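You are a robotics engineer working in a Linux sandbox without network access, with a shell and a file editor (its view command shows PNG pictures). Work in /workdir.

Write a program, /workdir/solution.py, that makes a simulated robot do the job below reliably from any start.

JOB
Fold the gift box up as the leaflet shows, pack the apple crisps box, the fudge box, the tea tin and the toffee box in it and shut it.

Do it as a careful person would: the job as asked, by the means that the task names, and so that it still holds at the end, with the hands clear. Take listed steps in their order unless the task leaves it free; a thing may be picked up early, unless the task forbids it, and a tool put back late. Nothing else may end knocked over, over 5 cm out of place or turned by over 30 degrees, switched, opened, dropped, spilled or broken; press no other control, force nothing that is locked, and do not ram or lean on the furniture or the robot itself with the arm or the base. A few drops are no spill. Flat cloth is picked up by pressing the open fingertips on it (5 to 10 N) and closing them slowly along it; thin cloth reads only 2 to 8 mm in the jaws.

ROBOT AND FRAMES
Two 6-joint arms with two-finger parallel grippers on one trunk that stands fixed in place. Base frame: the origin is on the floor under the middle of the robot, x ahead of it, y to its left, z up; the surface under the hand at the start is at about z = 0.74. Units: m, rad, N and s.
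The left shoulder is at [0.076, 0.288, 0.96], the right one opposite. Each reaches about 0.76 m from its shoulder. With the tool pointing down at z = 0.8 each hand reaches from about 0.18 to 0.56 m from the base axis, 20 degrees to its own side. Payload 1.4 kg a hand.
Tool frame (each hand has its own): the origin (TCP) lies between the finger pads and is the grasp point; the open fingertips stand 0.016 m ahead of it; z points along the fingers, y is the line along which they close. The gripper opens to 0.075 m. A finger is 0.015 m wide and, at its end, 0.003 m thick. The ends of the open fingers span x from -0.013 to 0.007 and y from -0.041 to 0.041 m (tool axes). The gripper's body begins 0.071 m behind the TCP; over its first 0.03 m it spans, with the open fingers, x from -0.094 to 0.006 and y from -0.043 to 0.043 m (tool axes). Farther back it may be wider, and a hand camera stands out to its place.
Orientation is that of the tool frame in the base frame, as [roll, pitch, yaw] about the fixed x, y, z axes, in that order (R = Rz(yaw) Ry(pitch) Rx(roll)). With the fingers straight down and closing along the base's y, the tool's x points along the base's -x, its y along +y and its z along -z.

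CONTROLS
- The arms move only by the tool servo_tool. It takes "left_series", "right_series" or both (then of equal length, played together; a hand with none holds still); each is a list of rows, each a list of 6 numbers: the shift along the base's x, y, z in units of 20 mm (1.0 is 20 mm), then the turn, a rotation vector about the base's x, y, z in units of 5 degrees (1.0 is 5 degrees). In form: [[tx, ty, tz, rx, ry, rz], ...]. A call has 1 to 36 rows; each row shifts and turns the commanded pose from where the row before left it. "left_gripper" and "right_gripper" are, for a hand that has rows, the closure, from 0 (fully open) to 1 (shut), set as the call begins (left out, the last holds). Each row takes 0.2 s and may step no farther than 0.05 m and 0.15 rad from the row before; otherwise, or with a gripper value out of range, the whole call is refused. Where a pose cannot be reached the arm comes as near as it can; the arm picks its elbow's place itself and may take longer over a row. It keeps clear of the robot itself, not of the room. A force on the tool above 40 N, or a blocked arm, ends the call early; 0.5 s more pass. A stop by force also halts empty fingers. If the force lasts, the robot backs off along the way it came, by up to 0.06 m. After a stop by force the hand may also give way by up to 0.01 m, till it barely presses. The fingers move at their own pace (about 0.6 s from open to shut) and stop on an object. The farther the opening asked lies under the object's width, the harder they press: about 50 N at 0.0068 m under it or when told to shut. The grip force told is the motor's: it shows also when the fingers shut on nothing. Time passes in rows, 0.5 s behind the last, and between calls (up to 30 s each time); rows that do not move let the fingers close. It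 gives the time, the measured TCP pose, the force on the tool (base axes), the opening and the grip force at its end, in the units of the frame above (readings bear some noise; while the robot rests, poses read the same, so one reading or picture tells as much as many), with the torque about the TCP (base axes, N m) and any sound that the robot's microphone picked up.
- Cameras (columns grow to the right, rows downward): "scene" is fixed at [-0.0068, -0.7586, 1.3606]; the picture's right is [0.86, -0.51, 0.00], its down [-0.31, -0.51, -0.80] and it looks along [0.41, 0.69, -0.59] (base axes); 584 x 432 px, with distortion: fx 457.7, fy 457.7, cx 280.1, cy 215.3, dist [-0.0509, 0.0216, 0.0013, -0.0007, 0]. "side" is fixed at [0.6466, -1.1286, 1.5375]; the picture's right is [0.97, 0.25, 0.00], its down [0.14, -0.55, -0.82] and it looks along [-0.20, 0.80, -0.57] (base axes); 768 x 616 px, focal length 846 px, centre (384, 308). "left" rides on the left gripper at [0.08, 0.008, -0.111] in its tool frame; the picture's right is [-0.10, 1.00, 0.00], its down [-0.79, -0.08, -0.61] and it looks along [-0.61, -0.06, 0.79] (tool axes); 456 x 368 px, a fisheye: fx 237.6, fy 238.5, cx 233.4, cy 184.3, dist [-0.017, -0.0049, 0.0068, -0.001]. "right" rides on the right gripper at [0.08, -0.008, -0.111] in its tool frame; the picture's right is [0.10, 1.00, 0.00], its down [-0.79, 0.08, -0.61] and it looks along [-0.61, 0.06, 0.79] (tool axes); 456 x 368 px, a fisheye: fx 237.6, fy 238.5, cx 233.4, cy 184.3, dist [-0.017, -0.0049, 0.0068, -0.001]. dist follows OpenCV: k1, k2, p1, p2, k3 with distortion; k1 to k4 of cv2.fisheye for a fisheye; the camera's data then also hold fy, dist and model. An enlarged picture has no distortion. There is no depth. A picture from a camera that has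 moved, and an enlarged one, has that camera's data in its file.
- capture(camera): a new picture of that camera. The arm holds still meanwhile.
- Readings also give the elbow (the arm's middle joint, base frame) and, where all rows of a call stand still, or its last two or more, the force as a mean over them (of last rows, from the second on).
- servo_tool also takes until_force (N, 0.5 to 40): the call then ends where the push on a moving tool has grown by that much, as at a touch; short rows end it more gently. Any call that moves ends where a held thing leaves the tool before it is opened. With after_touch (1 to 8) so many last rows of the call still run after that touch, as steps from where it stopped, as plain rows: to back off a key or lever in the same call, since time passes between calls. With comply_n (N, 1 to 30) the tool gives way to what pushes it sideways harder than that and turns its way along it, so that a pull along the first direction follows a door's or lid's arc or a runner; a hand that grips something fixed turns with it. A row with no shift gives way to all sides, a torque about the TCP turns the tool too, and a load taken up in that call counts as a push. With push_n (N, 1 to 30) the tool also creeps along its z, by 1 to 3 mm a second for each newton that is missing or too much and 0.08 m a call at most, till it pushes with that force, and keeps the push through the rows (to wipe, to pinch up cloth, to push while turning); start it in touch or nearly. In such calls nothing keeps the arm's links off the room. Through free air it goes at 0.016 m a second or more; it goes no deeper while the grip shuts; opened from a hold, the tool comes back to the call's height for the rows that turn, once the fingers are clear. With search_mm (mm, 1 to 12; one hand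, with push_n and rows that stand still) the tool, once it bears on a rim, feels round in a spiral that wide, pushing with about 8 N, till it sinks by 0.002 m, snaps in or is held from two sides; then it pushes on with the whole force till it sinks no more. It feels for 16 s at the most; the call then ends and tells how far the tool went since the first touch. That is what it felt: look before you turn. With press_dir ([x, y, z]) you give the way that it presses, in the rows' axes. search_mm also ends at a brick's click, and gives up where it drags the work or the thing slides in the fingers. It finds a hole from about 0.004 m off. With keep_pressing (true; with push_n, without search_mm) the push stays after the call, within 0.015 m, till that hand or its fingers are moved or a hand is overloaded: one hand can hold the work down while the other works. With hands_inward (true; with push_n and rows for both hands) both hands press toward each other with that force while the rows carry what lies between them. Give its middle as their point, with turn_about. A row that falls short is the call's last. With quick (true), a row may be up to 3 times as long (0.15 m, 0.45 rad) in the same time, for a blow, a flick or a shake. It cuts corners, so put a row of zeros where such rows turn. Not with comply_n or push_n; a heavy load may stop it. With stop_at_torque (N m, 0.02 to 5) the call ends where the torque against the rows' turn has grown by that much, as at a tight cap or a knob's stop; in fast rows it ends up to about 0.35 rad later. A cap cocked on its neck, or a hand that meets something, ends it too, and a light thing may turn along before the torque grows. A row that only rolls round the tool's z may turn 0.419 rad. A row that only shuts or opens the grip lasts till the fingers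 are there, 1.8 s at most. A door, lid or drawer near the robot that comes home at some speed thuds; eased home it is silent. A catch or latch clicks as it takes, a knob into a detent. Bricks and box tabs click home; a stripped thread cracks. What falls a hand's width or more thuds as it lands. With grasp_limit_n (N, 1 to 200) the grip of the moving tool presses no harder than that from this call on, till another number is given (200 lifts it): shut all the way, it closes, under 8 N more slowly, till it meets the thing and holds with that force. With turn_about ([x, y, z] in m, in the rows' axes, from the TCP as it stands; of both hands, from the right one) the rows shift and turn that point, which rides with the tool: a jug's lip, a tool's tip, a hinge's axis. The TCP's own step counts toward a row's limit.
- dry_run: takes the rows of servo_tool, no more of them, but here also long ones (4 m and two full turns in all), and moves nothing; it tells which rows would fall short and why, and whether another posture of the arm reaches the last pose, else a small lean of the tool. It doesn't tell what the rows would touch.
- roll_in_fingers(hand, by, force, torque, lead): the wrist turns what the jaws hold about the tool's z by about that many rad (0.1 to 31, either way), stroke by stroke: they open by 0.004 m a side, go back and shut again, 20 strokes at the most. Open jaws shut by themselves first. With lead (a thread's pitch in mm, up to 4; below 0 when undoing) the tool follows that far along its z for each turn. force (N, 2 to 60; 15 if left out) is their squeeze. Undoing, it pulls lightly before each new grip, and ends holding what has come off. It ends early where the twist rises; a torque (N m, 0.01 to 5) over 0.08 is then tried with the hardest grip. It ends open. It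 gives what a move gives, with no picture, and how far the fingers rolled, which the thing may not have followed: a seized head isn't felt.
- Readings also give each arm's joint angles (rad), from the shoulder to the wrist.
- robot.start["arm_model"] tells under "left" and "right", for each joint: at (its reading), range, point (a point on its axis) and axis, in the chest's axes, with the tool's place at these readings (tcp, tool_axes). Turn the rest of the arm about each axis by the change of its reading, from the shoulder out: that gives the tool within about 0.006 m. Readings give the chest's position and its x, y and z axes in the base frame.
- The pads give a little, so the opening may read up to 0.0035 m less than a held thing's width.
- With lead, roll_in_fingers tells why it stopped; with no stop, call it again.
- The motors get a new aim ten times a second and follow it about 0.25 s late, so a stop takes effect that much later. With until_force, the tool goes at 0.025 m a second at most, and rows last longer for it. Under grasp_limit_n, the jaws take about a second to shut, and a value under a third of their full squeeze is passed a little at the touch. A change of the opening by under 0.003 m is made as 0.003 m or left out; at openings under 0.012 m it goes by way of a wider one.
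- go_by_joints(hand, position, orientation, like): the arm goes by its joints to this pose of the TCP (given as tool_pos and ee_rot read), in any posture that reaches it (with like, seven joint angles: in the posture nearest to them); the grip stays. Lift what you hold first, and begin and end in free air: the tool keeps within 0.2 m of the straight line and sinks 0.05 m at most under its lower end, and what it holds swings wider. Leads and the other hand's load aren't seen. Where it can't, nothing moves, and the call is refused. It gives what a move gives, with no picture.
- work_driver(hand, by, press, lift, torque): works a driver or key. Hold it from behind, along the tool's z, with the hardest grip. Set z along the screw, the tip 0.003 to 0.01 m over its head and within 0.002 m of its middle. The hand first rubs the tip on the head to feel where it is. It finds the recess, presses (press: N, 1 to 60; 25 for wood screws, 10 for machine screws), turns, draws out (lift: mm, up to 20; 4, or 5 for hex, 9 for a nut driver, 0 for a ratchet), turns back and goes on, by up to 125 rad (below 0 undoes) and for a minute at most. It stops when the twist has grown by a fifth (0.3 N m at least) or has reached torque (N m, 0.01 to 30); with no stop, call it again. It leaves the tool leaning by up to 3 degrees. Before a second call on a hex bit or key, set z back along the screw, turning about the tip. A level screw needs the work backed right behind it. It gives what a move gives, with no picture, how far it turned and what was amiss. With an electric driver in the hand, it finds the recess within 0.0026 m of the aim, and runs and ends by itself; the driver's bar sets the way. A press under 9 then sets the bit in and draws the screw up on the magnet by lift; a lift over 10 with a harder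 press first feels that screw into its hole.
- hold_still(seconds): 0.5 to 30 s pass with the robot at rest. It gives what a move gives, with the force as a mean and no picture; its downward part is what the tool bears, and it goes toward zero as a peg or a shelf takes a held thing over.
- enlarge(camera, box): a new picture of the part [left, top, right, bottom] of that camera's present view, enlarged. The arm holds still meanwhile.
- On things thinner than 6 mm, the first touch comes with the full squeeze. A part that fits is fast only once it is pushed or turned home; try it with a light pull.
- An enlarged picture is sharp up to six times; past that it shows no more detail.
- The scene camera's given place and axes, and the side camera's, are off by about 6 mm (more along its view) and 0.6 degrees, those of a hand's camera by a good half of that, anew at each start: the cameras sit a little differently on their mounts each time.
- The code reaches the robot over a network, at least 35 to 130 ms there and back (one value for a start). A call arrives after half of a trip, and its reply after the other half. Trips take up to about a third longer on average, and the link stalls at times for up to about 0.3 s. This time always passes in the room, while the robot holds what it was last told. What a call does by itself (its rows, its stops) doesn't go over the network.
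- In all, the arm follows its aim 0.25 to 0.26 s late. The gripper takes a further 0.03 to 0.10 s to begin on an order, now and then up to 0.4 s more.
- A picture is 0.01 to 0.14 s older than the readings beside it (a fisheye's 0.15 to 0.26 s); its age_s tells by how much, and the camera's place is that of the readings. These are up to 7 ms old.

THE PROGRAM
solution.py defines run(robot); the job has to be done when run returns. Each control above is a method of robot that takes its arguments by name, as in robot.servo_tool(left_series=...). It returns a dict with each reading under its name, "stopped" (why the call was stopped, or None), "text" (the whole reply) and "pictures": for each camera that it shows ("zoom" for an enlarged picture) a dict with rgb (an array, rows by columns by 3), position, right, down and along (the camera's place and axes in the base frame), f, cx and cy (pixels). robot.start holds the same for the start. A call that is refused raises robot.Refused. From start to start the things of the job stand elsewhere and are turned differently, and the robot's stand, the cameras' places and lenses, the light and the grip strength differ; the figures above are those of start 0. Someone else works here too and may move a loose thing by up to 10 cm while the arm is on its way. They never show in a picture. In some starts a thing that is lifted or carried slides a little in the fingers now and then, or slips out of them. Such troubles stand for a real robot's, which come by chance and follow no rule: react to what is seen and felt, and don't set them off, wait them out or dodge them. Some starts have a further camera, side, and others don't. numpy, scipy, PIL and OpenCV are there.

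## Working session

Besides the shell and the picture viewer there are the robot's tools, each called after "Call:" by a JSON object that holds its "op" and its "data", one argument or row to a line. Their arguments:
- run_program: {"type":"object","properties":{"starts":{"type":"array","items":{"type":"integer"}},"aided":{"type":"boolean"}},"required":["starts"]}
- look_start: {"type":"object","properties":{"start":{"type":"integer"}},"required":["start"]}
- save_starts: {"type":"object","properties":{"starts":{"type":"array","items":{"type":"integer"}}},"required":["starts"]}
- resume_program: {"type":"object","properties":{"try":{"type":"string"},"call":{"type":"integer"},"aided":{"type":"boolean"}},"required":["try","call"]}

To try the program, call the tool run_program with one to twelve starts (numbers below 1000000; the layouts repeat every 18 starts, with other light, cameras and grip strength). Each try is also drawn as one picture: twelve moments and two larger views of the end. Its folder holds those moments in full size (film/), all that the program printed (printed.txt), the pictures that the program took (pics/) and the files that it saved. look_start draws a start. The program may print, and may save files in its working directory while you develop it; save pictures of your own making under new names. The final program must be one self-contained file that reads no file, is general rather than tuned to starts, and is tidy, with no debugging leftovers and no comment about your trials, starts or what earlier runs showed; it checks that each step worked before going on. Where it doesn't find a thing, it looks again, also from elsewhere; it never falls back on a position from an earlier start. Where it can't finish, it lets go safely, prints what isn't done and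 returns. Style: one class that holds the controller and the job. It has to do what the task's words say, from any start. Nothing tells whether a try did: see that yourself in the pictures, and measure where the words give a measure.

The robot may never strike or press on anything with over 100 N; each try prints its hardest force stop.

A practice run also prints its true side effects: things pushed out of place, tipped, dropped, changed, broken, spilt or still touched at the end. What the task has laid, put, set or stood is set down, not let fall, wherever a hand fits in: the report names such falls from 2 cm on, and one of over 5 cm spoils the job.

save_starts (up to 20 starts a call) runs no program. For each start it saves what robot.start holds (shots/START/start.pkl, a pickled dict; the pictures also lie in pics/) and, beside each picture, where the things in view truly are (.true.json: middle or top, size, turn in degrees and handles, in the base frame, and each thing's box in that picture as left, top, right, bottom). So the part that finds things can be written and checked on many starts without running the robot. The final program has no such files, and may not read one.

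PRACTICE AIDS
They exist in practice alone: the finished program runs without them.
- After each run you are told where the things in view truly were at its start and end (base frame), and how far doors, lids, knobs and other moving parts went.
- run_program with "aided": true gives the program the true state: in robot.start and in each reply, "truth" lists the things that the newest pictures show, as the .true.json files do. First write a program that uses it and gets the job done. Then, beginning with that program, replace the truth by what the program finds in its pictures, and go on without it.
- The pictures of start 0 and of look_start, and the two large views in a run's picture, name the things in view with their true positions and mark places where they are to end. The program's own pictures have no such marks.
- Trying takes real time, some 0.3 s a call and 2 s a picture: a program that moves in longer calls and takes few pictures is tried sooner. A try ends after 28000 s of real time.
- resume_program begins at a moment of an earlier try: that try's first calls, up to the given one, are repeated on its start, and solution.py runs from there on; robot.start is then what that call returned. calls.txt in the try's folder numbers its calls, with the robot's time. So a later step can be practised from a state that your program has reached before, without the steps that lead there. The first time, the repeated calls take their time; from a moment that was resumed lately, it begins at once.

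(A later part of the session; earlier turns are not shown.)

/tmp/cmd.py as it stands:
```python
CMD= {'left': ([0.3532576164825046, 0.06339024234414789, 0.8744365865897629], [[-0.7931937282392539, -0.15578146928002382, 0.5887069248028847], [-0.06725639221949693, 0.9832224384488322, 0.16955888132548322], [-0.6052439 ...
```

```bash
cd /workdir && cat dev/job.py && cat dev/e35.py && cat dev/mk.sh
```

```text
def sin(a): return np.sin(rad(a))
def cos(a): return np.cos(rad(a))
MID=np.array([0,0,16.]); OTHER={'left':'right','right':'left'}; SIDE={'left':1,'right':-1}
def tilt(body,back=0,side=0):
    """body side toward azimuth body; top leaned toward the lid by back, then toward +v by side (deg)"""
    return rot([1,0,0],rad(-side))@rot([0,1,0],rad(back))@down(rad(body))
def pad(R,toward,gap=75):
    """tip of the finger that lies toward a direction"""
    return np.array([0,np.sign(R[:,1]@toward)*gap/2,16])
class Job(Base):
    def resume(s,x,y,yaw):
        s.frame(x,y,rad(yaw)); s.note(s.robot.start)
        for h,(p,R) in CMD.items(): s.cmd[h]=s.arm[h].true(np.array(p),np.array(R))
        s.log.append(dict(r=dict(clock=s.r['clock']),cmd={h:s.arm[h].read(*s.cmd[h]) for h in s.arm}))
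    def look(s,tag='',at=(0,0,30),size=0.35):
        if type(s.robot).__name__=='Sim': s.robot.show(tag); s.robot.shot(); return
        s.zoom('side',s.o+s.Q@np.array(at,float)/1000,size); b=s.T['gift box']; ab=lambda n:''.join(w[0] for w in n.split()) if n!='lid' else n
        print(s.r['clock'],tag,' '.join(f"{ab(k)}={t['now']:.0f}" for k,t in s.T.items() if 'now' in t and t['clock']==s.r['clock'] and abs(t['now'])>2),'| box',b['centre'],b['yaw']+90,b['tilt'])
    def reframe(s):
        if type(s.robot).__name__=='Sim': s.note(s.robot.read())
        else: s.zoom('side',s.o,0.3)
        b=s.T['gift box']; s.frame(*b['centre'][:2],rad(b['yaw']+90))
    def above(s,h,tip,R,at=MID,clear=60,grip=None):
        p,Rw=s.pose(tip,R,at); a=s.cmd[h]; b=(p+UP*clear/1000,Rw); path=[]
        if a[0][2]<b[0][2]: a=(np.r_[a[0][:2],b[0][2]],a[1]); path+=s.line(s.cmd[h],a,0.03)
        c=(np.r_[b[0][:2],a[0][2]],Rw); path+=s.sweep(h,a,c)
        if c[0][2]>b[0][2]: path+=s.line(c,b,0.03)
        s.play({h:path},{} if grip is None else {h:grip})
    def away(s,h,up=60):
        g=SIDE[h]; a=s.cmd[h]; b=(np.r_[a[0][:2],max(a[0][2],min(0.93,a[0][2]+up/1000))],a[1]); s.play({h:s.line(a,b)+s.sweep(h,b,(np.array([0.33,0.33*g,0.93]),down(0)))})
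    def hold(s,h,tip,R,F=(0,0,-15),clear=90):
        s.above(h,tip,R,grip=1,clear=clear); s.via(h,[s.pose(np.add(tip,[0,0,10]),R)]+[s.pose(tip,R)]*2+[s.push(h,tip,R,F)]*3,step=0.015,grasp_limit_n=200)
    def unhold(s,h,tip,R,up=90):
        s.via(h,[s.pose(tip,R)]*2+[s.pose(np.add(tip,[0,0,up]),R)],step=0.015)
    def hold_wall(s,h,a0=44,press=15,a1=92,l0=0,l1=None,N=200,e=0):
        """pinch the back ear, raise the back wall by it and press it on the base"""
        g=SIDE[h]
        def at(a): return np.array([61.5+28*cos(a)-30*sin(a),(100+e)*g,1.5+28*sin(a)+30*cos(a)])
        def R(a): return tilt(0,back=l0-(a-a0) if l1 is None else max(l1,l0-(a-a0)),side=-g*1.5*(a-a0)/(a1-a0))
        s.above(h,at(a0),R(a0),grip=0.45); s.via(h,[s.pose(at(a0),R(a0))]*3); s.grip(h,1,n=6,grasp_limit_n=N); s.look('pinched')
        s.play({h:[s.push(h,at(a),R(a),[0,0,-min(4,(a-a0)/4) if press else 0]) for a in np.linspace(a0,a1,int(a1-a0)//3)]+[s.push(h,at(a1),R(a1),[0,0,-f]) for f in np.linspace(5,press,6) if press]}); s.look('held')
        s.ear=(at,R)
    def drop_wall(s,h,a1,a2):
        at,R=s.ear; s.via(h,[s.pose(at(a),R(a)) for a in np.linspace(a1,a2,8)]); s.grip(h,0.5); s.via(h,[s.pose(at(a2)+70*UP-R(a2)[:,2]*20,R(a2))],step=0.02)
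    def drag(s,x,y,yaw):
        H={h:(np.array([0,60*g,4]),tilt(0,back=-14,side=10*g)) for h,g in SIDE.items()}
        for h in H: s.above(h,*H[h],grip=1,clear=90)
        s.play({h:s.line(s.cmd[h],s.pose(*H[h]))+[s.pose(*H[h])]+[s.push(h,*H[h],[0,0,-4])]*2 for h in H})
        a=np.array([*s.o[:2],s.yaw]); b=np.array([x,y,rad(yaw)]); n=int(np.linalg.norm((b-a)*[1,1,.1])/0.008)+2; paths={h:[] for h in H}; last=None
        for t in np.linspace(0,1,n):
            s.frame(*(a+(b-a)*t))
            for h in H:
                w=(b-a)[2]*np.cross(UP,s.Q@H[h][0]/1000)+np.r_[(b-a)[:2],0]; paths[h].append(s.push(h,*H[h],s.Q.T@unit(w)*2-4*UP))
        s.play(paths); s.play({h:[s.pose(*H[h])]*2+s.line(s.pose(*H[h]),s.pose(H[h][0]+90*UP,H[h][1])) for h in H})
    def front_ear(s,h,top=150):
        g=SIDE[h]; P=lambda a,z=38:np.array([-61.5+30*sin(a),g*(100+30*cos(a)),z]); R=lambda a:tilt(g*(90-max(a,6)))
        s.above(h,P(0)-[14,0,0],R(0),grip=0.1); s.via(h,[s.pose(P(0)-[14,0,0],R(0))]*2); s.via(h,[s.pose(P(0)-[d,0,0],R(0)) for d in(12,8,4,0,0,0,0)],grip=1,grasp_limit_n=25)
        s.via(h,[s.pose(P(a),R(a)) for a in range(5,top+1,5)]+[s.pose(P(top),R(top))]*2); s.look('ear')
        s.via(h,[s.pose(P(a),R(a)) for a in range(top,84,-6)]); s.grip(h,0.65,n=2); s.via(h,[s.pose(P(85,90),R(85))],step=0.02); s.look('ear')
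    def crease(s,h,hinge,out,length,top,R,r=42,N=5,gap=11,k=1,jaw=45):
        """lift a flat panel by the friction of one pad on its edge and fold it over to the angle top"""
        out=np.array(out,float); at=pad(R,out,jaw); P=lambda a,r:np.r_[hinge,0]+r*(out*cos(a)+UP*sin(a)); F=lambda a,n,t:-n*(out*cos(a)+UP*sin(a))+t*(UP*cos(a)-out*sin(a))
        s.above(h,P(0,length+gap)+2*UP,R,at,grip=1-jaw/75)
        s.via(h,[s.pose(P(0,length+gap)+2*UP,R,at)]+[s.push(h,P(0,length+gap),R,-6*UP,at)]*2+[s.push(h,P(0,length+1),R,-3*UP,at)]*2+[s.push(h,P(0,length),R,-3.5*UP-n*out,at) for n in(N/3,N*2/3,N,N)],step=0.015); s.tell('edge',h,at)
        s.via(h,[s.push(h,P(a,length),R,F(a,N-1,1.5),at) for a in range(0,57,4)],step=0.006); s.look('up')
        s.via(h,[s.pose(P(55,length)+8*out,R,at),s.pose(P(30,length+20),R,at),s.pose(P(3,length+14),R,at),s.pose(P(5,length),R,at)],step=0.012)
        s.via(h,[s.push(h,P(a,r+(length-r)*max(0,1-a/45)),R,F(a,0,k*(0.5+a/80)),at) for a in np.arange(10,top+1,5)]+[s.push(h,P(top,r),R,F(top,0,k*(0.5+top/80)),at)]*3,step=0.008); s.look('over')
        s.via(h,[s.pose(P(a,r+6)+5*out,R,at) for a in np.arange(top,60,-10)]+[s.pose(P(40,length+30),R,at)]); s.look('free')
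    def roll_side(s,h):
        g=SIDE[h]; U=-10; R=lambda l:tilt(0,back=-25,side=l*g); P=lambda w,z:[U,w*g,z]; F=lambda w,z:[0,w*g,z]; at=lambda gap:pad(R(0),[0,-g,0],gap)
        s.above(h,P(165,76),R(60),at(62),grip=1-62/75); s.via(h,[s.pose(P(165,76),R(60),at(62))])
        way=[(136,76,60,0,0),(115,78,60,-1,0),(98,78,60,-1.5,0),(82,76,52,-2,0),(68,68,40,-2,-1)]
        path=[s.push(h,P(w,z),R(l),F(fw,fz),at(62)) for w,z,l,fw,fz in way]
        for k in range(1,5): s.via(h,path[k-(k==1):k+1],step=0.008); s.look('roll')
        for gap,w,z,l,fw,fz in((48,66,52,28,-2,-3),(34,73,39,15,-2,-3),(22,84,32,5,-2,-3),(12,94,28,0,-2,-2)):
            s.via(h,[s.push(h,P(w,z),R(l),F(fw,fz),at(gap))]*2,grip=1-gap/75); s.look('close')
        s.grip(h,1); s.look('shut')
    def back_ears(s):
        for h,g in SIDE.items():
            o=OTHER[h]; H=([85,-42*g,4],tilt(0,back=-10,side=-16*g)); s.hold(o,*H)
            s.crease(h,[87,100*g],[0,g,0],57,158,tilt(0,back=-8,side=9*g)); s.away(h); s.unhold(o,*H); s.reframe()
    def raise_back(s):
        H=([-5,55,4],tilt(-80,side=25)); s.hold('left',*H); s.hold_wall('right',0,0,55,0); s.drop_wall('right',55,25); s.hold_wall('right',22,0,84,10); s.drop_wall('right',84,42); s.unhold('left',*H); s.look('raised'); s.reframe()
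    def front(s):
        H=([28,55,4],tilt(0,side=18)); s.away('right'); s.hold('left',*H,F=(0,0,-22))
        s.crease('right',[-61.5,-65],[-1,0,0],62.5,160,tilt(90,back=-9,side=-2),r=46,k=3,N=6); s.front_ear('right'); s.away('right'); s.unhold('left',*H); s.away('left'); s.reframe()
        H=([20,-62,4],tilt(0,side=-22)); s.hold('right',*H); s.front_ear('left'); s.away('left'); s.unhold('right',*H); s.reframe()
    def crease_side(s,h,back):
        g=SIDE[h]; o=OTHER[h]; H=([-10,-45*g,4],tilt(0,back=back,side=-18*g)); s.away(h); s.hold(o,*H,F=(0,0,-20))
        s.crease(h,[-8,171*g],[0,g,0],62.5,145,tilt(0,back=back,side=9*g)); s.crease(h,[-12,103*g],[0,g,0],69,85,tilt(0,back=back,side=15*g),r=45,gap=25,k=1.7,jaw=75); s.away(h); s.unhold(o,*H); s.reframe()
    def push2(s,h,tip,R,at,loads):
        A=s.arm[h]; q=A.ik(*s.pose(tip,R,at))[0]
        return A.fk(q+sum(A.jac(q,np.array(a)/1000)[:3].T@(s.Q@np.array(F,float)) for F,a in loads)/A.K)
    def pry(s,h,edge,out,body,top=32,N=12,press=22,back=0,side=0):
        """one fingertip anchors the blank beyond the crease, the other squeezes the panel's edge and the hand rocks it up"""
        out=np.array(out,float); ax=np.cross(out,UP); R=lambda a:rot(ax,rad(a))@tilt(body,back,side); far=lambda w:pad(R(0),-out,w); near=lambda w:pad(R(0),out,w)
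        P=np.r_[edge,3]-70*out; w=70
        s.above(h,P,R(-2.3),far(75),grip=0)
        s.via(h,[s.pose(P+5*UP,R(-2.3),far(75))]+[s.push2(h,P,R(-2.3),far(75),[(-f*UP,far(75)),(-5*UP,near(75))]) for f in(5,12,press,press)],step=0.015); s.tell('down',h,near(75))
        s.play({h:[s.push2(h,P,R(-2.3),far(w),[(-press*UP,far(w)),(-4*UP,near(w))])]*6},{h:1},grasp_limit_n=N); print('open',s.r[h+'_opening']); s.look('grip',P+40*out,0.15)
        for a0,a1 in((-2,top/2),(top/2,top)):
            s.via(h,[s.push2(h,P,R(a),far(w),[(-press*UP,far(w)),(2*UP,near(w))]) for a in np.linspace(a0,a1,6)]); print('open',s.r[h+'_opening']); s.look('pry',P+40*out,0.15)
        s.grip(h,0,n=2); s.via(h,[s.pose(P+2*UP,R(top),far(75)),s.pose(P+60*UP,R(top),far(75))],step=0.02); s.look('free',P+40*out,0.15)
    def fold(s,h,hinge,out,length,top,R,r=42,M=1.0,jaw=45,gap=10,z0=1.5):
        """push a panel that stands off the table over to the angle top with one pad; M: its force at the edge as it starts to yield"""
        out=np.array(out,float); at=pad(R,out,jaw); H=np.r_[hinge,z0]; P=lambda a,r:H+r*(out*cos(a)+UP*sin(a))
        def F(a,k=1):
            t=k*M*length/r*(0.55+max(a,12)/27); b=max(a,50); return t*(UP*cos(b)-out*sin(b))*(1.3 if a<50 else 1)
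        rr=lambda a:r+(length-4-r)*max(0,1-a/45)
        s.above(h,P(0,length+gap),R,at,grip=1-jaw/75)
        s.via(h,[s.pose(P(0,length+gap),R,at)]+[s.push(h,P(0,length+gap),R,-2*UP,at)]*2+[s.push(h,P(0,length),R,-1*UP,at)]+[s.push(h,P(a,rr(a)),R,F(a),at) for a in range(0,61,5)],step=0.012); s.tell('60',h,at); s.look('up')
        s.via(h,[s.push(h,P(a,r),R,F(a),at) for a in np.arange(65,top+1,5)]+[s.push(h,P(top,r),R,F(top),at)],step=0.012); k=1
        for _ in range(4):
            d=s.tip(h,at)-H; a=deg(np.arctan2(d[2],d@out))%360; print('   at',round(a),round(np.hypot(d[2],d@out)),np.round(s.Q.T@s.force(h),1))
            if a>top-4: break
            k+=min(0.4,(top-a)/40); s.via(h,[s.push(h,P(top,r),R,F(top,k),at)]*2)
        s.look('over')
        s.via(h,[s.push(h,P(a,r+4),R,F(a,max(0,(a-top/2)/(top/2))),at) for a in np.arange(top,70,-10)]+[s.pose(P(60,r+15),R,at),s.pose(P(45,length+35),R,at)],step=0.015); s.look('free')
    def dry(s,paths):
        n=max(len(v) for v in paths.values()); a={}
        for h,v in paths.items():
            p,R=s.arm[h].read(*s.cmd[h]); rows=[]
            for b in list(v)+[v[-1]]*(n-len(v)):
                p1,R1=s.arm[h].read(*s.arm[h].tame(*b)); rows.append([float(x) for x in np.r_[(p1-p)/0.02,deg(rvec(R1@R.T))/5]]); p,R=p1,R1
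            a[h+'_series']=rows
        return s.robot.dry_run(**a)['text']
    def steer(s,h,way,k=1,grip=None,tries=1,tol=4):
        """way: (tip, orientation, point of the tool, expected force); the force is scaled until the tip gets to the end"""
        for i in range(tries):
            s.via(h,[s.push(h,p,R,k*np.array(F),at) for p,R,at,F in way+way[-1:]],step=0.015,grip=grip); way=way[-1:]; p,R,at,F=way[0]
            q,Q=s.push(h,p,R,F,at); D=s.Q.T@(q+Q@at/1000-s.o)*1000-p; lag=(p-s.tip(h,at))@unit(F)
            k=float(np.clip(k+lag/(D@unit(F)),0.6*k,1.5*k)); print('   steer',np.round(p),s.tip(h,at),'lag %.1f k %.2f'%(lag,k),np.round(s.Q.T@s.force(h),1))
            if lag<tol: break
        return k
    def fold_way(s,hinge,out,length,R,M,w,jaw):
        out=np.array(out,float); r=length/62; T=np.array([(0,64,0),(15,59,1),(30,52,12),(46,39,22),(62,25,32),(81,6,42),(100,-8,46),(120,-23,40),(140,-35,30),(160,-43,16),(170,-45,8)])
        x,z=(np.interp(w,T[:,0],T[:,i])*r for i in(1,2)); t=M*(0.55+w/27)*np.interp(w,[0,15,30,62,81,100],[0,1.5,1.7,1.1,1.1,1.33]); b=np.interp(w,[0,81,100,180],[78,81,100,180])
        return np.r_[hinge,1.5]+x*out+z*UP,R,pad(R,out,jaw),t*(UP*cos(b)-out*sin(b))
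    def fold(s,h,hinge,out,length,top,R,M=1.0,R2=None):
        out=np.array(out,float); R2=R if R2 is None else R2; at=pad(R,out,50); P=np.r_[hinge,0]+(length+10)*out; W=lambda a,b,R,jaw:[s.fold_way(hinge,out,length,R,M,w,jaw) for w in np.linspace(a,b,int(abs(b-a)/7)+2)]
        s.above(h,P,R,at,grip=1-50/75); s.via(h,[s.pose(P+UP,R,at)]+[s.push(h,P,R,-2*UP,at)]*2,step=0.015)
        k=s.steer(h,W(10,46,R,50)); k=s.steer(h,W(53,81,R,50),k,tries=2,tol=10); s.look('up')
        if top>120: k=s.steer(h,W(88,120,R2,26),k,grip=1-26/75,tries=2,tol=10)
        k=s.steer(h,W(min(127,top),top,R2,26),k,tries=3); s.look('over')
        s.via(h,[s.push(h,p,R,F*k*f,at) for (p,R,at,F),f in zip(W(top,75,R2,26)[::2],np.r_[np.linspace(1,0,5),[0]*9])]+[s.pose(np.r_[hinge,length+15]+25*out,R,pad(R,out,26))],step=0.02); s.look('free')
    def pry(s,h,edge,out,body,top=30,N=15,span=73,side=0,again=False):
        out=np.array(out,float); ax=np.cross(out,UP); R=lambda a:rot(ax,rad(a))@tilt(body,0,side); far=lambda w:pad(R(0),-out,w); near=lambda w:pad(R(0),out,w)
        P=np.r_[edge,3]-span*out; L=lambda a,w,f,n:s.push2(h,P,R(a),far(w),[(-f*UP,far(w)),(-n*UP,near(w))]); w=span-2
        s.above(h,P,R(-2.3),far(75),grip=0,clear=30)
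        s.via(h,[s.pose(P+5*UP,R(-2.3),far(75))]+[L(-2.3,75,13*f,12*f) for f in(.2,.5,1,1)],step=0.015); s.tell('down',h,near(75))
        s.play({h:[L(-2.3,w,13,12)]*3},{h:1},grasp_limit_n=N); print('open',s.r[h+'_opening'],s.r[h+'_grip_force'])
        if not top: return P,R,far
        s.via(h,[L(a,w,21,-1) for a in np.linspace(-2,top,int(top/4)+2)]); print('open',s.r[h+'_opening']); s.look('pry',P+40*out,0.2)
        s.grip(h,0,n=1); s.via(h,[s.pose(P+2*UP,R(top),far(75)),s.pose(P+40*UP,R(top),far(75))],step=0.02); s.look('free',P+40*out,0.2)
    def turn_wall(s,h,hinge,out,R0,r,a0,a1,M,side=0,press=4):
        """turn a pinched panel about its crease"""
        out=np.array(out,float); ax=np.cross(out,UP); A=s.arm[h]; path=[]
        for w in np.linspace(a0,a1,int(abs(a1-a0)/4)+2):
            R=rot(ax,rad(w-90))@R0(w); P=np.r_[hinge,1.5]+r*(out*cos(w)+UP*sin(w)); q=A.ik(*s.pose(P,R))[0]; J=A.jac(q,MID/1000)
            path.append(A.fk(q+(J[:3].T@(-press*UP)+J[3:].T@(s.Q@ax)*M(w))/A.K))
        s.via(h,path+path[-1:],step=0.015)
    def lift_side(s,h,U=-5,back=-20,top=56,N=3.5):
        g=SIDE[h]; out=np.array([0,g,0.]); R=tilt(0,back=back,side=16*g); at=pad(R,out,60); L=130.5
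        P=lambda a,r:np.array([U,103*g,0])+r*(out*cos(a)+UP*sin(a)); F=lambda a,n,t:-n*(out*cos(a)+UP*sin(a))+t*(UP*cos(a)-out*sin(a))
        s.above(h,P(0,L+13)+2*UP,R,at,grip=0.2)
        s.via(h,[s.pose(P(0,L+13)+2*UP,R,at)]+[s.push(h,P(0,L+13),R,-6*UP,at)]*2+[s.push(h,P(0,L+1),R,-3*UP,at)]*2+[s.push(h,P(0,L),R,-3.5*UP-n*out,at) for n in(N/3,N*2/3,N,N)],step=0.015); s.tell('edge',h,at)
< truncated lines 167-197 >
...+(body-90)*z/r,-10*z/r,side*z/r),[4,0,0],t) for z in(5,15,25,35,r)],grip=1-gap/75,step=0.012); s.tell('risen',h,t); s.look('risen',(-40,V,40),0.3); k=1
        for A in(np.arange(88,121,8),np.arange(128,169,8)):
            k=s.steer(h,[W(a) for a in A],k,tries=2,tol=8); s.look('fold',(-40,V,40),0.3)
        p,Q,t,F=W(176); s.via(h,[s.push(h,p,Q,k*F-4*UP,t)]*3); s.tell('flat',h,t); s.look('flat',(-40,V,40),0.3)
        s.via(h,[s.push(h,p,Q,F*k*max(0,(a-95)/81),t) for a in range(170,79,-10) for p,Q,t,F in[W(a)]]+[s.pose(H+18*out+50*UP,R,t),s.pose(H+22*out+90*UP,R,t)],step=0.02); s.look('free',(-40,V,40),0.3)
    def stand_wall(s,h,a0=33,ear=80,l0=0,l1=-36,N=12,press=15,M=0.26):
        """pinch the back ear lightly so that it pivots in the fingers, bring the back wall upright by it and press it on the base"""
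        g=SIDE[h]; r,e=31,40; P=lambda a,d=0:np.array([61.5+r*cos(a)-e*sin(a),(100+d)*g,1.5+r*sin(a)+e*cos(a)]); d0=e*cos(ear)
        R=lambda a:tilt(0,back=np.interp(a,[a0,85],[l0,l1]),side=g*np.interp(a,[a0,92],[4,0])); F=lambda a:M/np.hypot(r,e)*1000*np.array([-sin(a+52),0,cos(a+52)])
        s.above(h,P(a0,d0),R(a0),grip=0.45,clear=45); s.via(h,[s.pose(P(a0,d0),R(a0))]*2+[s.pose(P(a0,d0/2),R(a0))],step=0.015); s.grip(h,1,n=6,grasp_limit_n=N); s.look('pinched')
        for A in(np.arange(a0+3,65,3),np.arange(66,96,3)): s.via(h,[s.push(h,P(a,2),R(a),F(a)*min(1,0.5+(a-a0)/20)) for a in A]); s.tell('up',h); s.look('up')
        s.via(h,[s.push(h,P(93),R(93),F(93)-3*UP)]*3); s.tell('up',h); s.look('down')
        s.grip(h,1,n=3,grasp_limit_n=200); s.via(h,[s.push(h,P(92),R(92),[0,0,-f]) for f in np.linspace(8,press,4)]); s.tell('held',h); s.look('held')
    def ear_pose(s,h,a,lean,d=0,r=34,e=35):
        return np.array([61.5+r*cos(a)-e*sin(a),(100+d)*SIDE[h],1.5+r*sin(a)+e*cos(a)]),tilt(0,back=lean)
    def take_ear(s,h,a,lean,ear=82):
        d=35*cos(ear); P,R=s.ear_pose(h,a,lean,d); s.above(h,P-R[:,2]*25,R,grip=0.45,clear=30)
        s.via(h,[s.pose(P,R)]*2+[s.pose(*s.ear_pose(h,a,lean,d/3))],step=0.015); s.grip(h,1,n=4,grasp_limit_n=200); s.held[h]=(a,lean)
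    def swing(s,h,a1,press=4,M=0.25):
        a0,l0=s.held[h]; A=s.arm[h]; path=[]
        for a,f in [(a,4) for a in np.linspace(a0,a1,int(abs(a1-a0)/4)+2)]+[(a1,f) for f in np.linspace(4,press,3)]:
            P,R=s.ear_pose(h,a,l0-(a-a0)); q=A.ik(*s.pose(P,R))[0]; J=A.jac(q,MID/1000); t=(M-f*(61.5-P[0])/1000)*(a1>a0)*(f<=4)
            path.append(A.fk(q+(J[:3].T@(-f*UP)-J[3:].T@s.Q[:,1]*t)/A.K))
        s.via(h,path,step=0.015); s.held[h]=(a1,l0-(a1-a0))
    def leave_ear(s,h):
        P,R=s.ear_pose(h,*s.held[h]); s.via(h,[s.pose(P,R)]*2,step=0.02); s.grip(h,0.6,n=1); s.via(h,[s.pose(P-R[:,2]*45+10*UP,R),s.pose(P-R[:,2]*55+50*UP,R)],step=0.02)
    def sync(s,h):
        if type(s.robot).__name__=='Sim': return
        p,R=s.arm[h].read(*s.cmd[h]); s.tell('sync0',h); s.r=s.robot.go_by_joints(hand=h,position=p.tolist(),orientation=Rot.from_matrix(R).as_euler('xyz').tolist()); s.tell('sync1',h)
    def roll(s,h,U=-5,back=-20,M=0.135,r=46,look=True):
        g=SIDE[h]; R=lambda l:tilt(0,back=back,side=l*g); V=lambda p:np.array([0,p[0]*g,p[1]]); e=lambda a:np.array([cos(a),sin(a)])
        def W(p,l,gap,F): return s.push(h,V(p)+[U,0,0],R(l),V(F),pad(R(0),[0,-g,0],gap))
        A=lambda a,r=64+r:np.array([103,1.5])+r*e(a)+3*e(a-90); L=lambda t:s.look(t,(0,90*g,40),0.25)
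        s.above(h,V(A(8,150))+[U,0,0],R(35),grip=1,clear=70)
        s.via(h,[W(A(8,150),35,0,(0,0))]+[W(A(a,64+r+max(0,40-a)*.6),35,0,1.3*e(a+90)*min(1,a/40)) for a in range(14,75,5)],step=0.015); s.tell('74',h); L('roll')
        B=lambda f:np.array([103-f/180*7,65])+r*e(90+f)+2.5*e(f)
        s.via(h,[W(A(74),35,52,1.3*e(164))]*2+[W(A(a),35,52,1.3*e(a+90)) for a in(80,85,90)]+[W(B(f),35,52,M*1000/r*e(180+f)) for f in range(10,91,10)]+[W(B(90),35,52,M*1000/r*e(270))]*2,grip=1-52/75,step=0.015); s.tell('f90',h,pad(R(0),[0,-g,0],52)); L('roll')
        for f,l,F in((105,30,(-1.2,-3)),(120,24,(-1.5,-3)),(135,17,(-1.8,-3)),(150,10,(-1.8,-3)),(165,4,(-1.2,-3)),(178,0,(-0.5,-3))):
            p=B(f); gap=(104.5-p[0])/cos(l)
            s.via(h,[W(p,l,gap,F)]*2,grip=1-gap/75,step=0.015,grasp_limit_n=200) or s.via(h,[W(p,l,gap,F)]*2); look and L('f%d'%f); print('    ',s.r[h+'_opening'],round(gap),s.tip(h),np.round(s.Q.T@s.force(h),1))
        s.grip(h,1); L('shut'); print(s.r[h+'_opening'])
        s.via(h,[s.pose(s.tip(h),R(0))]*2); s.grip(h,0.6); L('open')
    def bear(s,h,pose,F,M=(0,0,0),at=MID):
        A=s.arm[h]; q=A.ik(*pose)[0]; return A.fk(q+A.jac(q,np.array(at)/1000).T@np.r_[s.Q@np.array(F,float),s.Q@np.array(M,float)]/A.K)
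    def turned(s,pose,point,axis,a):
        c=s.o+s.Q@np.array(point,float)/1000; T=rot(s.Q@np.array(axis,float),rad(a)); return c+T@(pose[0]-c),T@pose[1]
    def roll(s,h,U=-5,back=-20,M=0.135,r=46,look=True):
        g=SIDE[h]; o=OTHER[h]; R=lambda l:tilt(0,back=back,side=l*g); V=lambda p:np.array([0,p[0]*g,p[1]]); e=lambda a:np.array([cos(a),sin(a)])
        def W(p,l,gap,F): return s.push(h,V(p)+[U,0,0],R(l),V(F),pad(R(0),[0,-g,0],gap))
        A=lambda a,r=64+r:np.array([103,1.5])+r*e(a)+3*e(a-90); L=lambda t:s.look(t,(0,90*g,40),0.25)
        H=s.meas(o); T=lambda a:s.bear(o,s.turned(H,[0,-105*g,0],[g,0,0],a),[0,0,-10],[g*a*0.02,0,0])
        s.above(h,V([256,14])+[U,0,0],R(55),grip=1,clear=70); s.play({o:[T(a) for a in(0,2,4,6,7,7)],h:s.line(s.cmd[h],W([256,14],55,0,(0,0)))})
        s.via(h,[W([217,14],55,0,(0,0))],step=0.012); L('under'); E=lambda a:A(a,130.5)-20*e(max(a,45))
        s.play({o:[T(a) for a in(6,5,4,3,2,1,0)],h:[W(E(a),55,0,e(a+90)*(a-12)/7) for a in np.linspace(13,20,7)]}); L('level')
        s.via(h,[W(E(a),np.interp(a,[48,74],[55,35]),0,1.3*e(a+90)) for a in range(24,75,5)],step=0.015); s.tell('74',h); L('roll')
        if s.T[h+' outer wall']['now']<50: return
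        B=lambda f:np.array([103-f/180*7,65])+r*e(90+f)+2.5*e(f)
        s.via(h,[W(A(74),35,52,1.3*e(164))]*2+[W(A(a),35,52,1.3*e(a+90)) for a in(80,85,90)]+[W(B(f),35,52,M*1000/r*e(180+f)) for f in range(10,91,10)]+[W(B(90),35,52,M*1000/r*e(270))]*2,grip=1-52/75,step=0.015); s.tell('f90',h,pad(R(0),[0,-g,0],52)); L('roll')
        for f,l,F in((105,30,(-1.2,-3)),(120,24,(-1.5,-3)),(135,17,(-1.8,-3)),(150,10,(-1.8,-3)),(165,4,(-1.2,-3)),(178,0,(-0.5,-3))):
            p=B(f); gap=(104.5-p[0])/cos(l)
            s.via(h,[W(p,l,gap,F)]*2,grip=1-gap/75,step=0.015,grasp_limit_n=200) or s.via(h,[W(p,l,gap,F)]*2); look and L('f%d'%f); print('    ',s.r[h+'_opening'],round(gap),s.tip(h),np.round(s.Q.T@s.force(h),1))
        s.grip(h,1); L('shut'); print(s.r[h+'_opening'])
        s.via(h,[s.pose(s.tip(h),R(0))]*2); s.grip(h,0.6); L('open')
    def wall_pose(s,h,p,l,gap=0,F=(0,0),U=-5,back=-20):
        g=SIDE[h]; R=tilt(0,back=back,side=l*g); return s.push(h,[U,p[0]*g,p[1]],R,[0,F[0]*g,F[1]],pad(tilt(0),[0,-g,0],gap))
    def raise_side(s,h):
        g=SIDE[h]; o=OTHER[h]; W=lambda *a:s.wall_pose(h,*a); H=s.meas(o); T=lambda a:s.bear(o,s.turned(H,[0,-105*g,0],[g,0,0],a),[0,0,-10],[g*a*0.02,0,0])
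        E=lambda a:np.array([103,1.5])+130.5*ev(a)+3*ev(a-90)-20*ev(max(a,45)); lean=lambda a:np.interp(a,[48,74],[55,35])
        s.above(h,[-5,256*g,14],tilt(0,-20,55*g),grip=1,clear=70); s.play({o:[T(a) for a in(0,2,4,6,7,7)],h:s.line(s.cmd[h],W([256,14],55))})
        s.via(h,[W([217,14],55)],step=0.012); s.look('under')
        s.play({o:[T(a) for a in(6,5,4,3,2,1,0)],h:[W(E(a),55,0,ev(a+90)*(a-12)/7) for a in np.linspace(13,20,7)]}); s.look('level')
        s.via(h,[W(E(a),lean(a),0,1.4*ev(a+90)) for a in(*range(24,95,5),94)],step=0.015); s.tell('94',h); s.look('raised')
        s.via(h,[W(E(a),35) for a in(80,65,50)]+[W(E(40)+[40,0],35),W(E(40)+[50,50],35)],step=0.025); s.look('free')
    def clamp(s,h,lean=-32):
        g=SIDE[h]; R=tilt(0,back=lean); P=lambda z,d=0:np.array([9,g*(100+d),z])
        s.above(h,P(30,7)-R[:,2]*45,R,grip=0.5,clear=25); s.via(h,[s.pose(P(30,7),R)]*2+[s.pose(P(30,3),R)],step=0.015)
        s.grip(h,1,n=4,grasp_limit_n=10); s.look('light')
        s.via(h,[s.push(h,P(26),R,[0,0,-f]) for f in(3,6,9,11,11)],step=0.012); s.tell('slid',h); s.look('slid')
        s.grip(h,1,n=3,grasp_limit_n=200); s.via(h,[s.push(h,P(s.tip(h)[2]),R,[0,0,-12])]*2); s.look('tight')
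    def roll(s,h,M=0.135,r=46,look=True):
        g=SIDE[h]; W=lambda *a:s.wall_pose(h,*a); A=lambda a,r=64+r:np.array([103,1.5])+r*ev(a)+3*ev(a-90); B=lambda f:np.array([103-f/180*7,65])+r*ev(90+f)+2.5*ev(f); L=lambda t:s.look(t,(0,90*g,40),0.25)
        s.above(h,[-5,250*g,40],tilt(0,-20,45*g),grip=1,clear=70)
        s.via(h,[W([250,40],45),W(A(22),45)]+[W(A(a),np.interp(a,[48,74],[45,35]),0,1.3*ev(a+90)*min(1,(a-22)/25)) for a in range(29,75,5)],step=0.015); s.tell('74',h); L('roll')
        s.via(h,[W(A(74),35,52,1.3*ev(164))]*2+[W(A(a),35,52,1.3*ev(a+90)) for a in(80,85,90)]+[W(B(f),35,52,M*1000/r*ev(180+f)) for f in(*range(10,91,10),90,90)],grip=1-52/75,step=0.015); s.tell('f90',h,pad(tilt(0),[0,-g,0],52)); L('roll')
        for f,l,F in((105,30,(-1.2,-3)),(120,24,(-1.5,-3)),(135,17,(-1.8,-3)),(150,10,(-1.8,-3)),(165,4,(-1.2,-3)),(178,0,(-0.5,-3))):
            p=B(f); gap=(104.5-p[0])/cos(l)
            s.via(h,[W(p,l,gap,F)]*2,grip=1-gap/75,step=0.015,grasp_limit_n=200) or s.via(h,[W(p,l,gap,F)]*2); look and L('f%d'%f); print('    ',s.r[h+'_opening'],round(gap),s.tip(h),np.round(s.Q.T@s.force(h),1))
        s.grip(h,1); L('shut'); print(s.r[h+'_opening'])
def ev(a): return np.array([cos(a),sin(a)])
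class Job(Job):
    def seat(s,h,lean=-32):
        g=SIDE[h]; R=tilt(0,back=lean); P=lambda z:np.array([9,g*100,z]); z=s.tip(h)[2]
        s.via(h,[s.push(h,P(z),R,[0,0,-7])]*2); s.grip(h,1,n=2,grasp_limit_n=10)
        for f in(8,10,12):
            s.via(h,[s.push(h,P(z-4),R,[0,0,-f])]*2); s.tell('slid',h)
            if s.tip(h)[2]<z-12: break
        s.grip(h,1,n=2,grasp_limit_n=200); s.via(h,[s.push(h,P(s.tip(h)[2]),R,[0,0,-12])]*2); s.look('seated')
    def clamp(s,h,lean=-32):
        g=SIDE[h]; R=tilt(0,back=lean); P=lambda z,d=0:np.array([9,g*(100+d),z])
        s.above(h,P(30,7)-R[:,2]*45,R,grip=0.5,clear=25); s.via(h,[s.pose(P(30,7),R)]*2+[s.pose(P(30,3),R)],step=0.015)
        s.grip(h,1,n=4,grasp_limit_n=10); s.look('light'); s.seat(h)
    def roll(s,h,M=0.135,r=46,look=True,seat=True):
        g=SIDE[h]; W=lambda *a:s.wall_pose(h,*a); A=lambda a,r=64+r:np.array([103,1.5])+r*ev(a)+3*ev(a-90); B=lambda f:np.array([103-f/180*7,65])+r*ev(90+f)+2.5*ev(f); L=lambda t:s.look(t,(0,90*g,40),0.25)
        s.above(h,[-5,255*g,22],tilt(0,-20,50*g),grip=1,clear=90)
        s.via(h,[W([255,22],50),W(A(13),50)]+[W(A(a),np.interp(a,[48,74],[50,35]),0,1.3*ev(a+90)*min(1,(a-13)/20)) for a in range(19,75,5)],step=0.015); s.tell('74',h); L('roll')
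        s.via(h,[W(A(74),35,52,1.3*ev(164))]*2+[W(A(a),35,52,1.3*ev(a+90)) for a in(80,85,90)],grip=1-52/75,step=0.015); L('90')
        if seat: s.seat(OTHER[h])
        s.via(h,[W(B(f),35,52,M*1000/r*ev(180+f)) for f in(*range(10,91,10),90,90)],step=0.015); s.tell('f90',h,pad(tilt(0),[0,-g,0],52)); L('roll')
        for f,l,F in((105,30,(-1.2,-3)),(120,24,(-1.5,-3)),(135,17,(-1.8,-3)),(150,10,(-1.8,-3)),(165,4,(-1.2,-3)),(178,0,(-0.5,-3))):
            p=B(f); gap=(104.5-p[0])/cos(l)
            s.via(h,[W(p,l,gap,F)]*2,grip=1-gap/75,step=0.015,grasp_limit_n=200) or s.via(h,[W(p,l,gap,F)]*2); look and L('f%d'%f); print('    ',s.r[h+'_opening'],round(gap),s.tip(h),np.round(s.Q.T@s.force(h),1))
        s.grip(h,1); L('shut'); print(s.r[h+'_opening'])
    def angles(s,tag):
        for at in((-62,0,45),(62,0,45)): s.zoom('side',s.o+s.Q@np.array(at,float)/1000,0.05)
        print('  ',tag,[(k,s.T[k]['now'],s.T[k]['clock']) for k in('front wall','back wall') if k in s.T])
    def clamp(s,h,lean=-36,N=12):
        g=SIDE[h]; R=tilt(0,back=lean); P=lambda t,d=0:np.array([6+10*t,g*(100+d),20-15*t])
        s.above(h,P(0,5)-R[:,2]*55,R,grip=0.56,clear=25); s.via(h,[s.pose(P(0,5),R)]*2+[s.pose(P(0,1),R)],step=0.015)
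        s.grip(h,1,n=4,grasp_limit_n=N); s.tell('light',h); print(s.r[h+'_grip_force'])
        for t,f in((0.2,7),(0.5,10),(0.8,12),(1,13),(1,16)):
            s.via(h,[s.push(h,P(t),R,[0.25*f,0,-f])]*2,step=0.012); s.tell('slid',h); s.angles(t)
            if s.tip(h)[2]<9: break
        s.grip(h,1,n=2,grasp_limit_n=200); s.via(h,[s.push(h,s.tip(h)*[1,0,1]+[0,100*g,0],R,[0,0,-10])]*2); s.look('seated')
    def settle(s,h,P,R,tol=0.7,tries=3):
        P=np.array(P,float); d=np.zeros(3)
        for _ in range(tries):
            e=P-s.tip(h)
            if abs(e[0])<tol: break
            d+=e*[1,0,0]; s.via(h,[s.pose(P+d,R)])
    def clamp(s,h,lean=-30,N=20,Z=24):
        g=SIDE[h]; o=OTHER[h]; R=tilt(0,back=lean); P=lambda u,z=Z,d=0:np.array([u,g*(100+d),z])
        s.above(h,P(7,d=6)-R[:,2]*55,R,grip=0.56,clear=25); s.via(h,[s.pose(P(7,d=6),R)]*2,step=0.015); u=7
        while u>-6:
            s.via(h,[s.pose(P(u),R)]*2,grip=0.8); s.grip(h,1,n=2,grasp_limit_n=200); print('probe',s.tip(h),s.r[h+'_opening'])
            if s.r[h+'_opening']>0.0017: break
            u-=2
        edge=s.tip(h)[0]; s.via(h,[s.pose(P(u-1.5,d=3),R)]*2,grip=0.62); s.tell('ready',h); s.swing(o,92,7)
        s.via(h,[s.pose(P(u-1.5),R)]*3,grip=1,grasp_limit_n=N); s.grip(h,1,n=2); s.tell('light',h); print(s.r[h+'_grip_force']); u=s.tip(h)[0]
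        for t,f in((0.2,9),(0.5,12),(0.8,14),(1,15)):
            s.via(h,[s.push(h,P(u+5*t,Z-14*t),R,[1.5,0,-f])]*2,step=0.012); s.tell('slid',h)
            if s.tip(h)[2]<9: break
        s.grip(h,1,n=2,grasp_limit_n=200); s.via(h,[s.push(h,s.tip(h)*[1,0,1]+[0,100*g,0],R,[0,0,-10])]*2); s.look('seated'); print(s.T[h+' front ear']['centre'])
    def seat(s,h,lean=-30,N=20):
        g=SIDE[h]; R=tilt(0,back=lean); u,_,z=s.tip(h); s.grip(h,1,n=2,grasp_limit_n=N)
        for t,f in((0.3,11),(0.7,14),(1,16)):
            s.via(h,[s.push(h,[u+3*t,100*g,z-8*t],R,[2,0,-f])]*2,step=0.012); s.tell('slid',h)
            if s.tip(h)[2]<6: break
        s.grip(h,1,n=2,grasp_limit_n=200); s.via(h,[s.push(h,s.tip(h)*[1,0,1]+[0,100*g,0],R,[0,0,-10])]*2); s.look('seated'); print(s.T[h+' front ear']['centre'],s.T[h+' back ear']['centre'])
def run(robot,cal=CAL0):
    s=Job(robot,cal); s.resume(.379,-.044,9)
    s.roll('left',seat=True); s.dump(); s.via('left',[s.pose(s.tip('left'),tilt(0,-20))]*2); s.grip('left',0.6); s.look('open'); s.dump()
#!/bin/bash
# mk.sh eN [run call]  -> solution.py ; with run+call, embeds the commanded poses at that call as CMD
cd /workdir
python3 - "$2" "$3" > /tmp/cmd.py <<'EOF2'
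import sys,pickle
run,call=sys.argv[1:3]
if run:
    t=[float(l.split()[1]) for l in open(f'runs/{run}/calls.txt') if l.split()[0]==call][0]
    L=[l for l in pickle.load(open(f'runs/{run}/log.pkl','rb')) if l['r']['clock']<=t+0.06]
    print('CMD=',{h:(v[0].tolist(),v[1].tolist()) for h,v in L[-1]['cmd'].items()})
else: print('CMD={}')
EOF2
cat dev/lib.py /tmp/cmd.py dev/job.py dev/$1.py > solution.py; python3 -m py_compile solution.py
```

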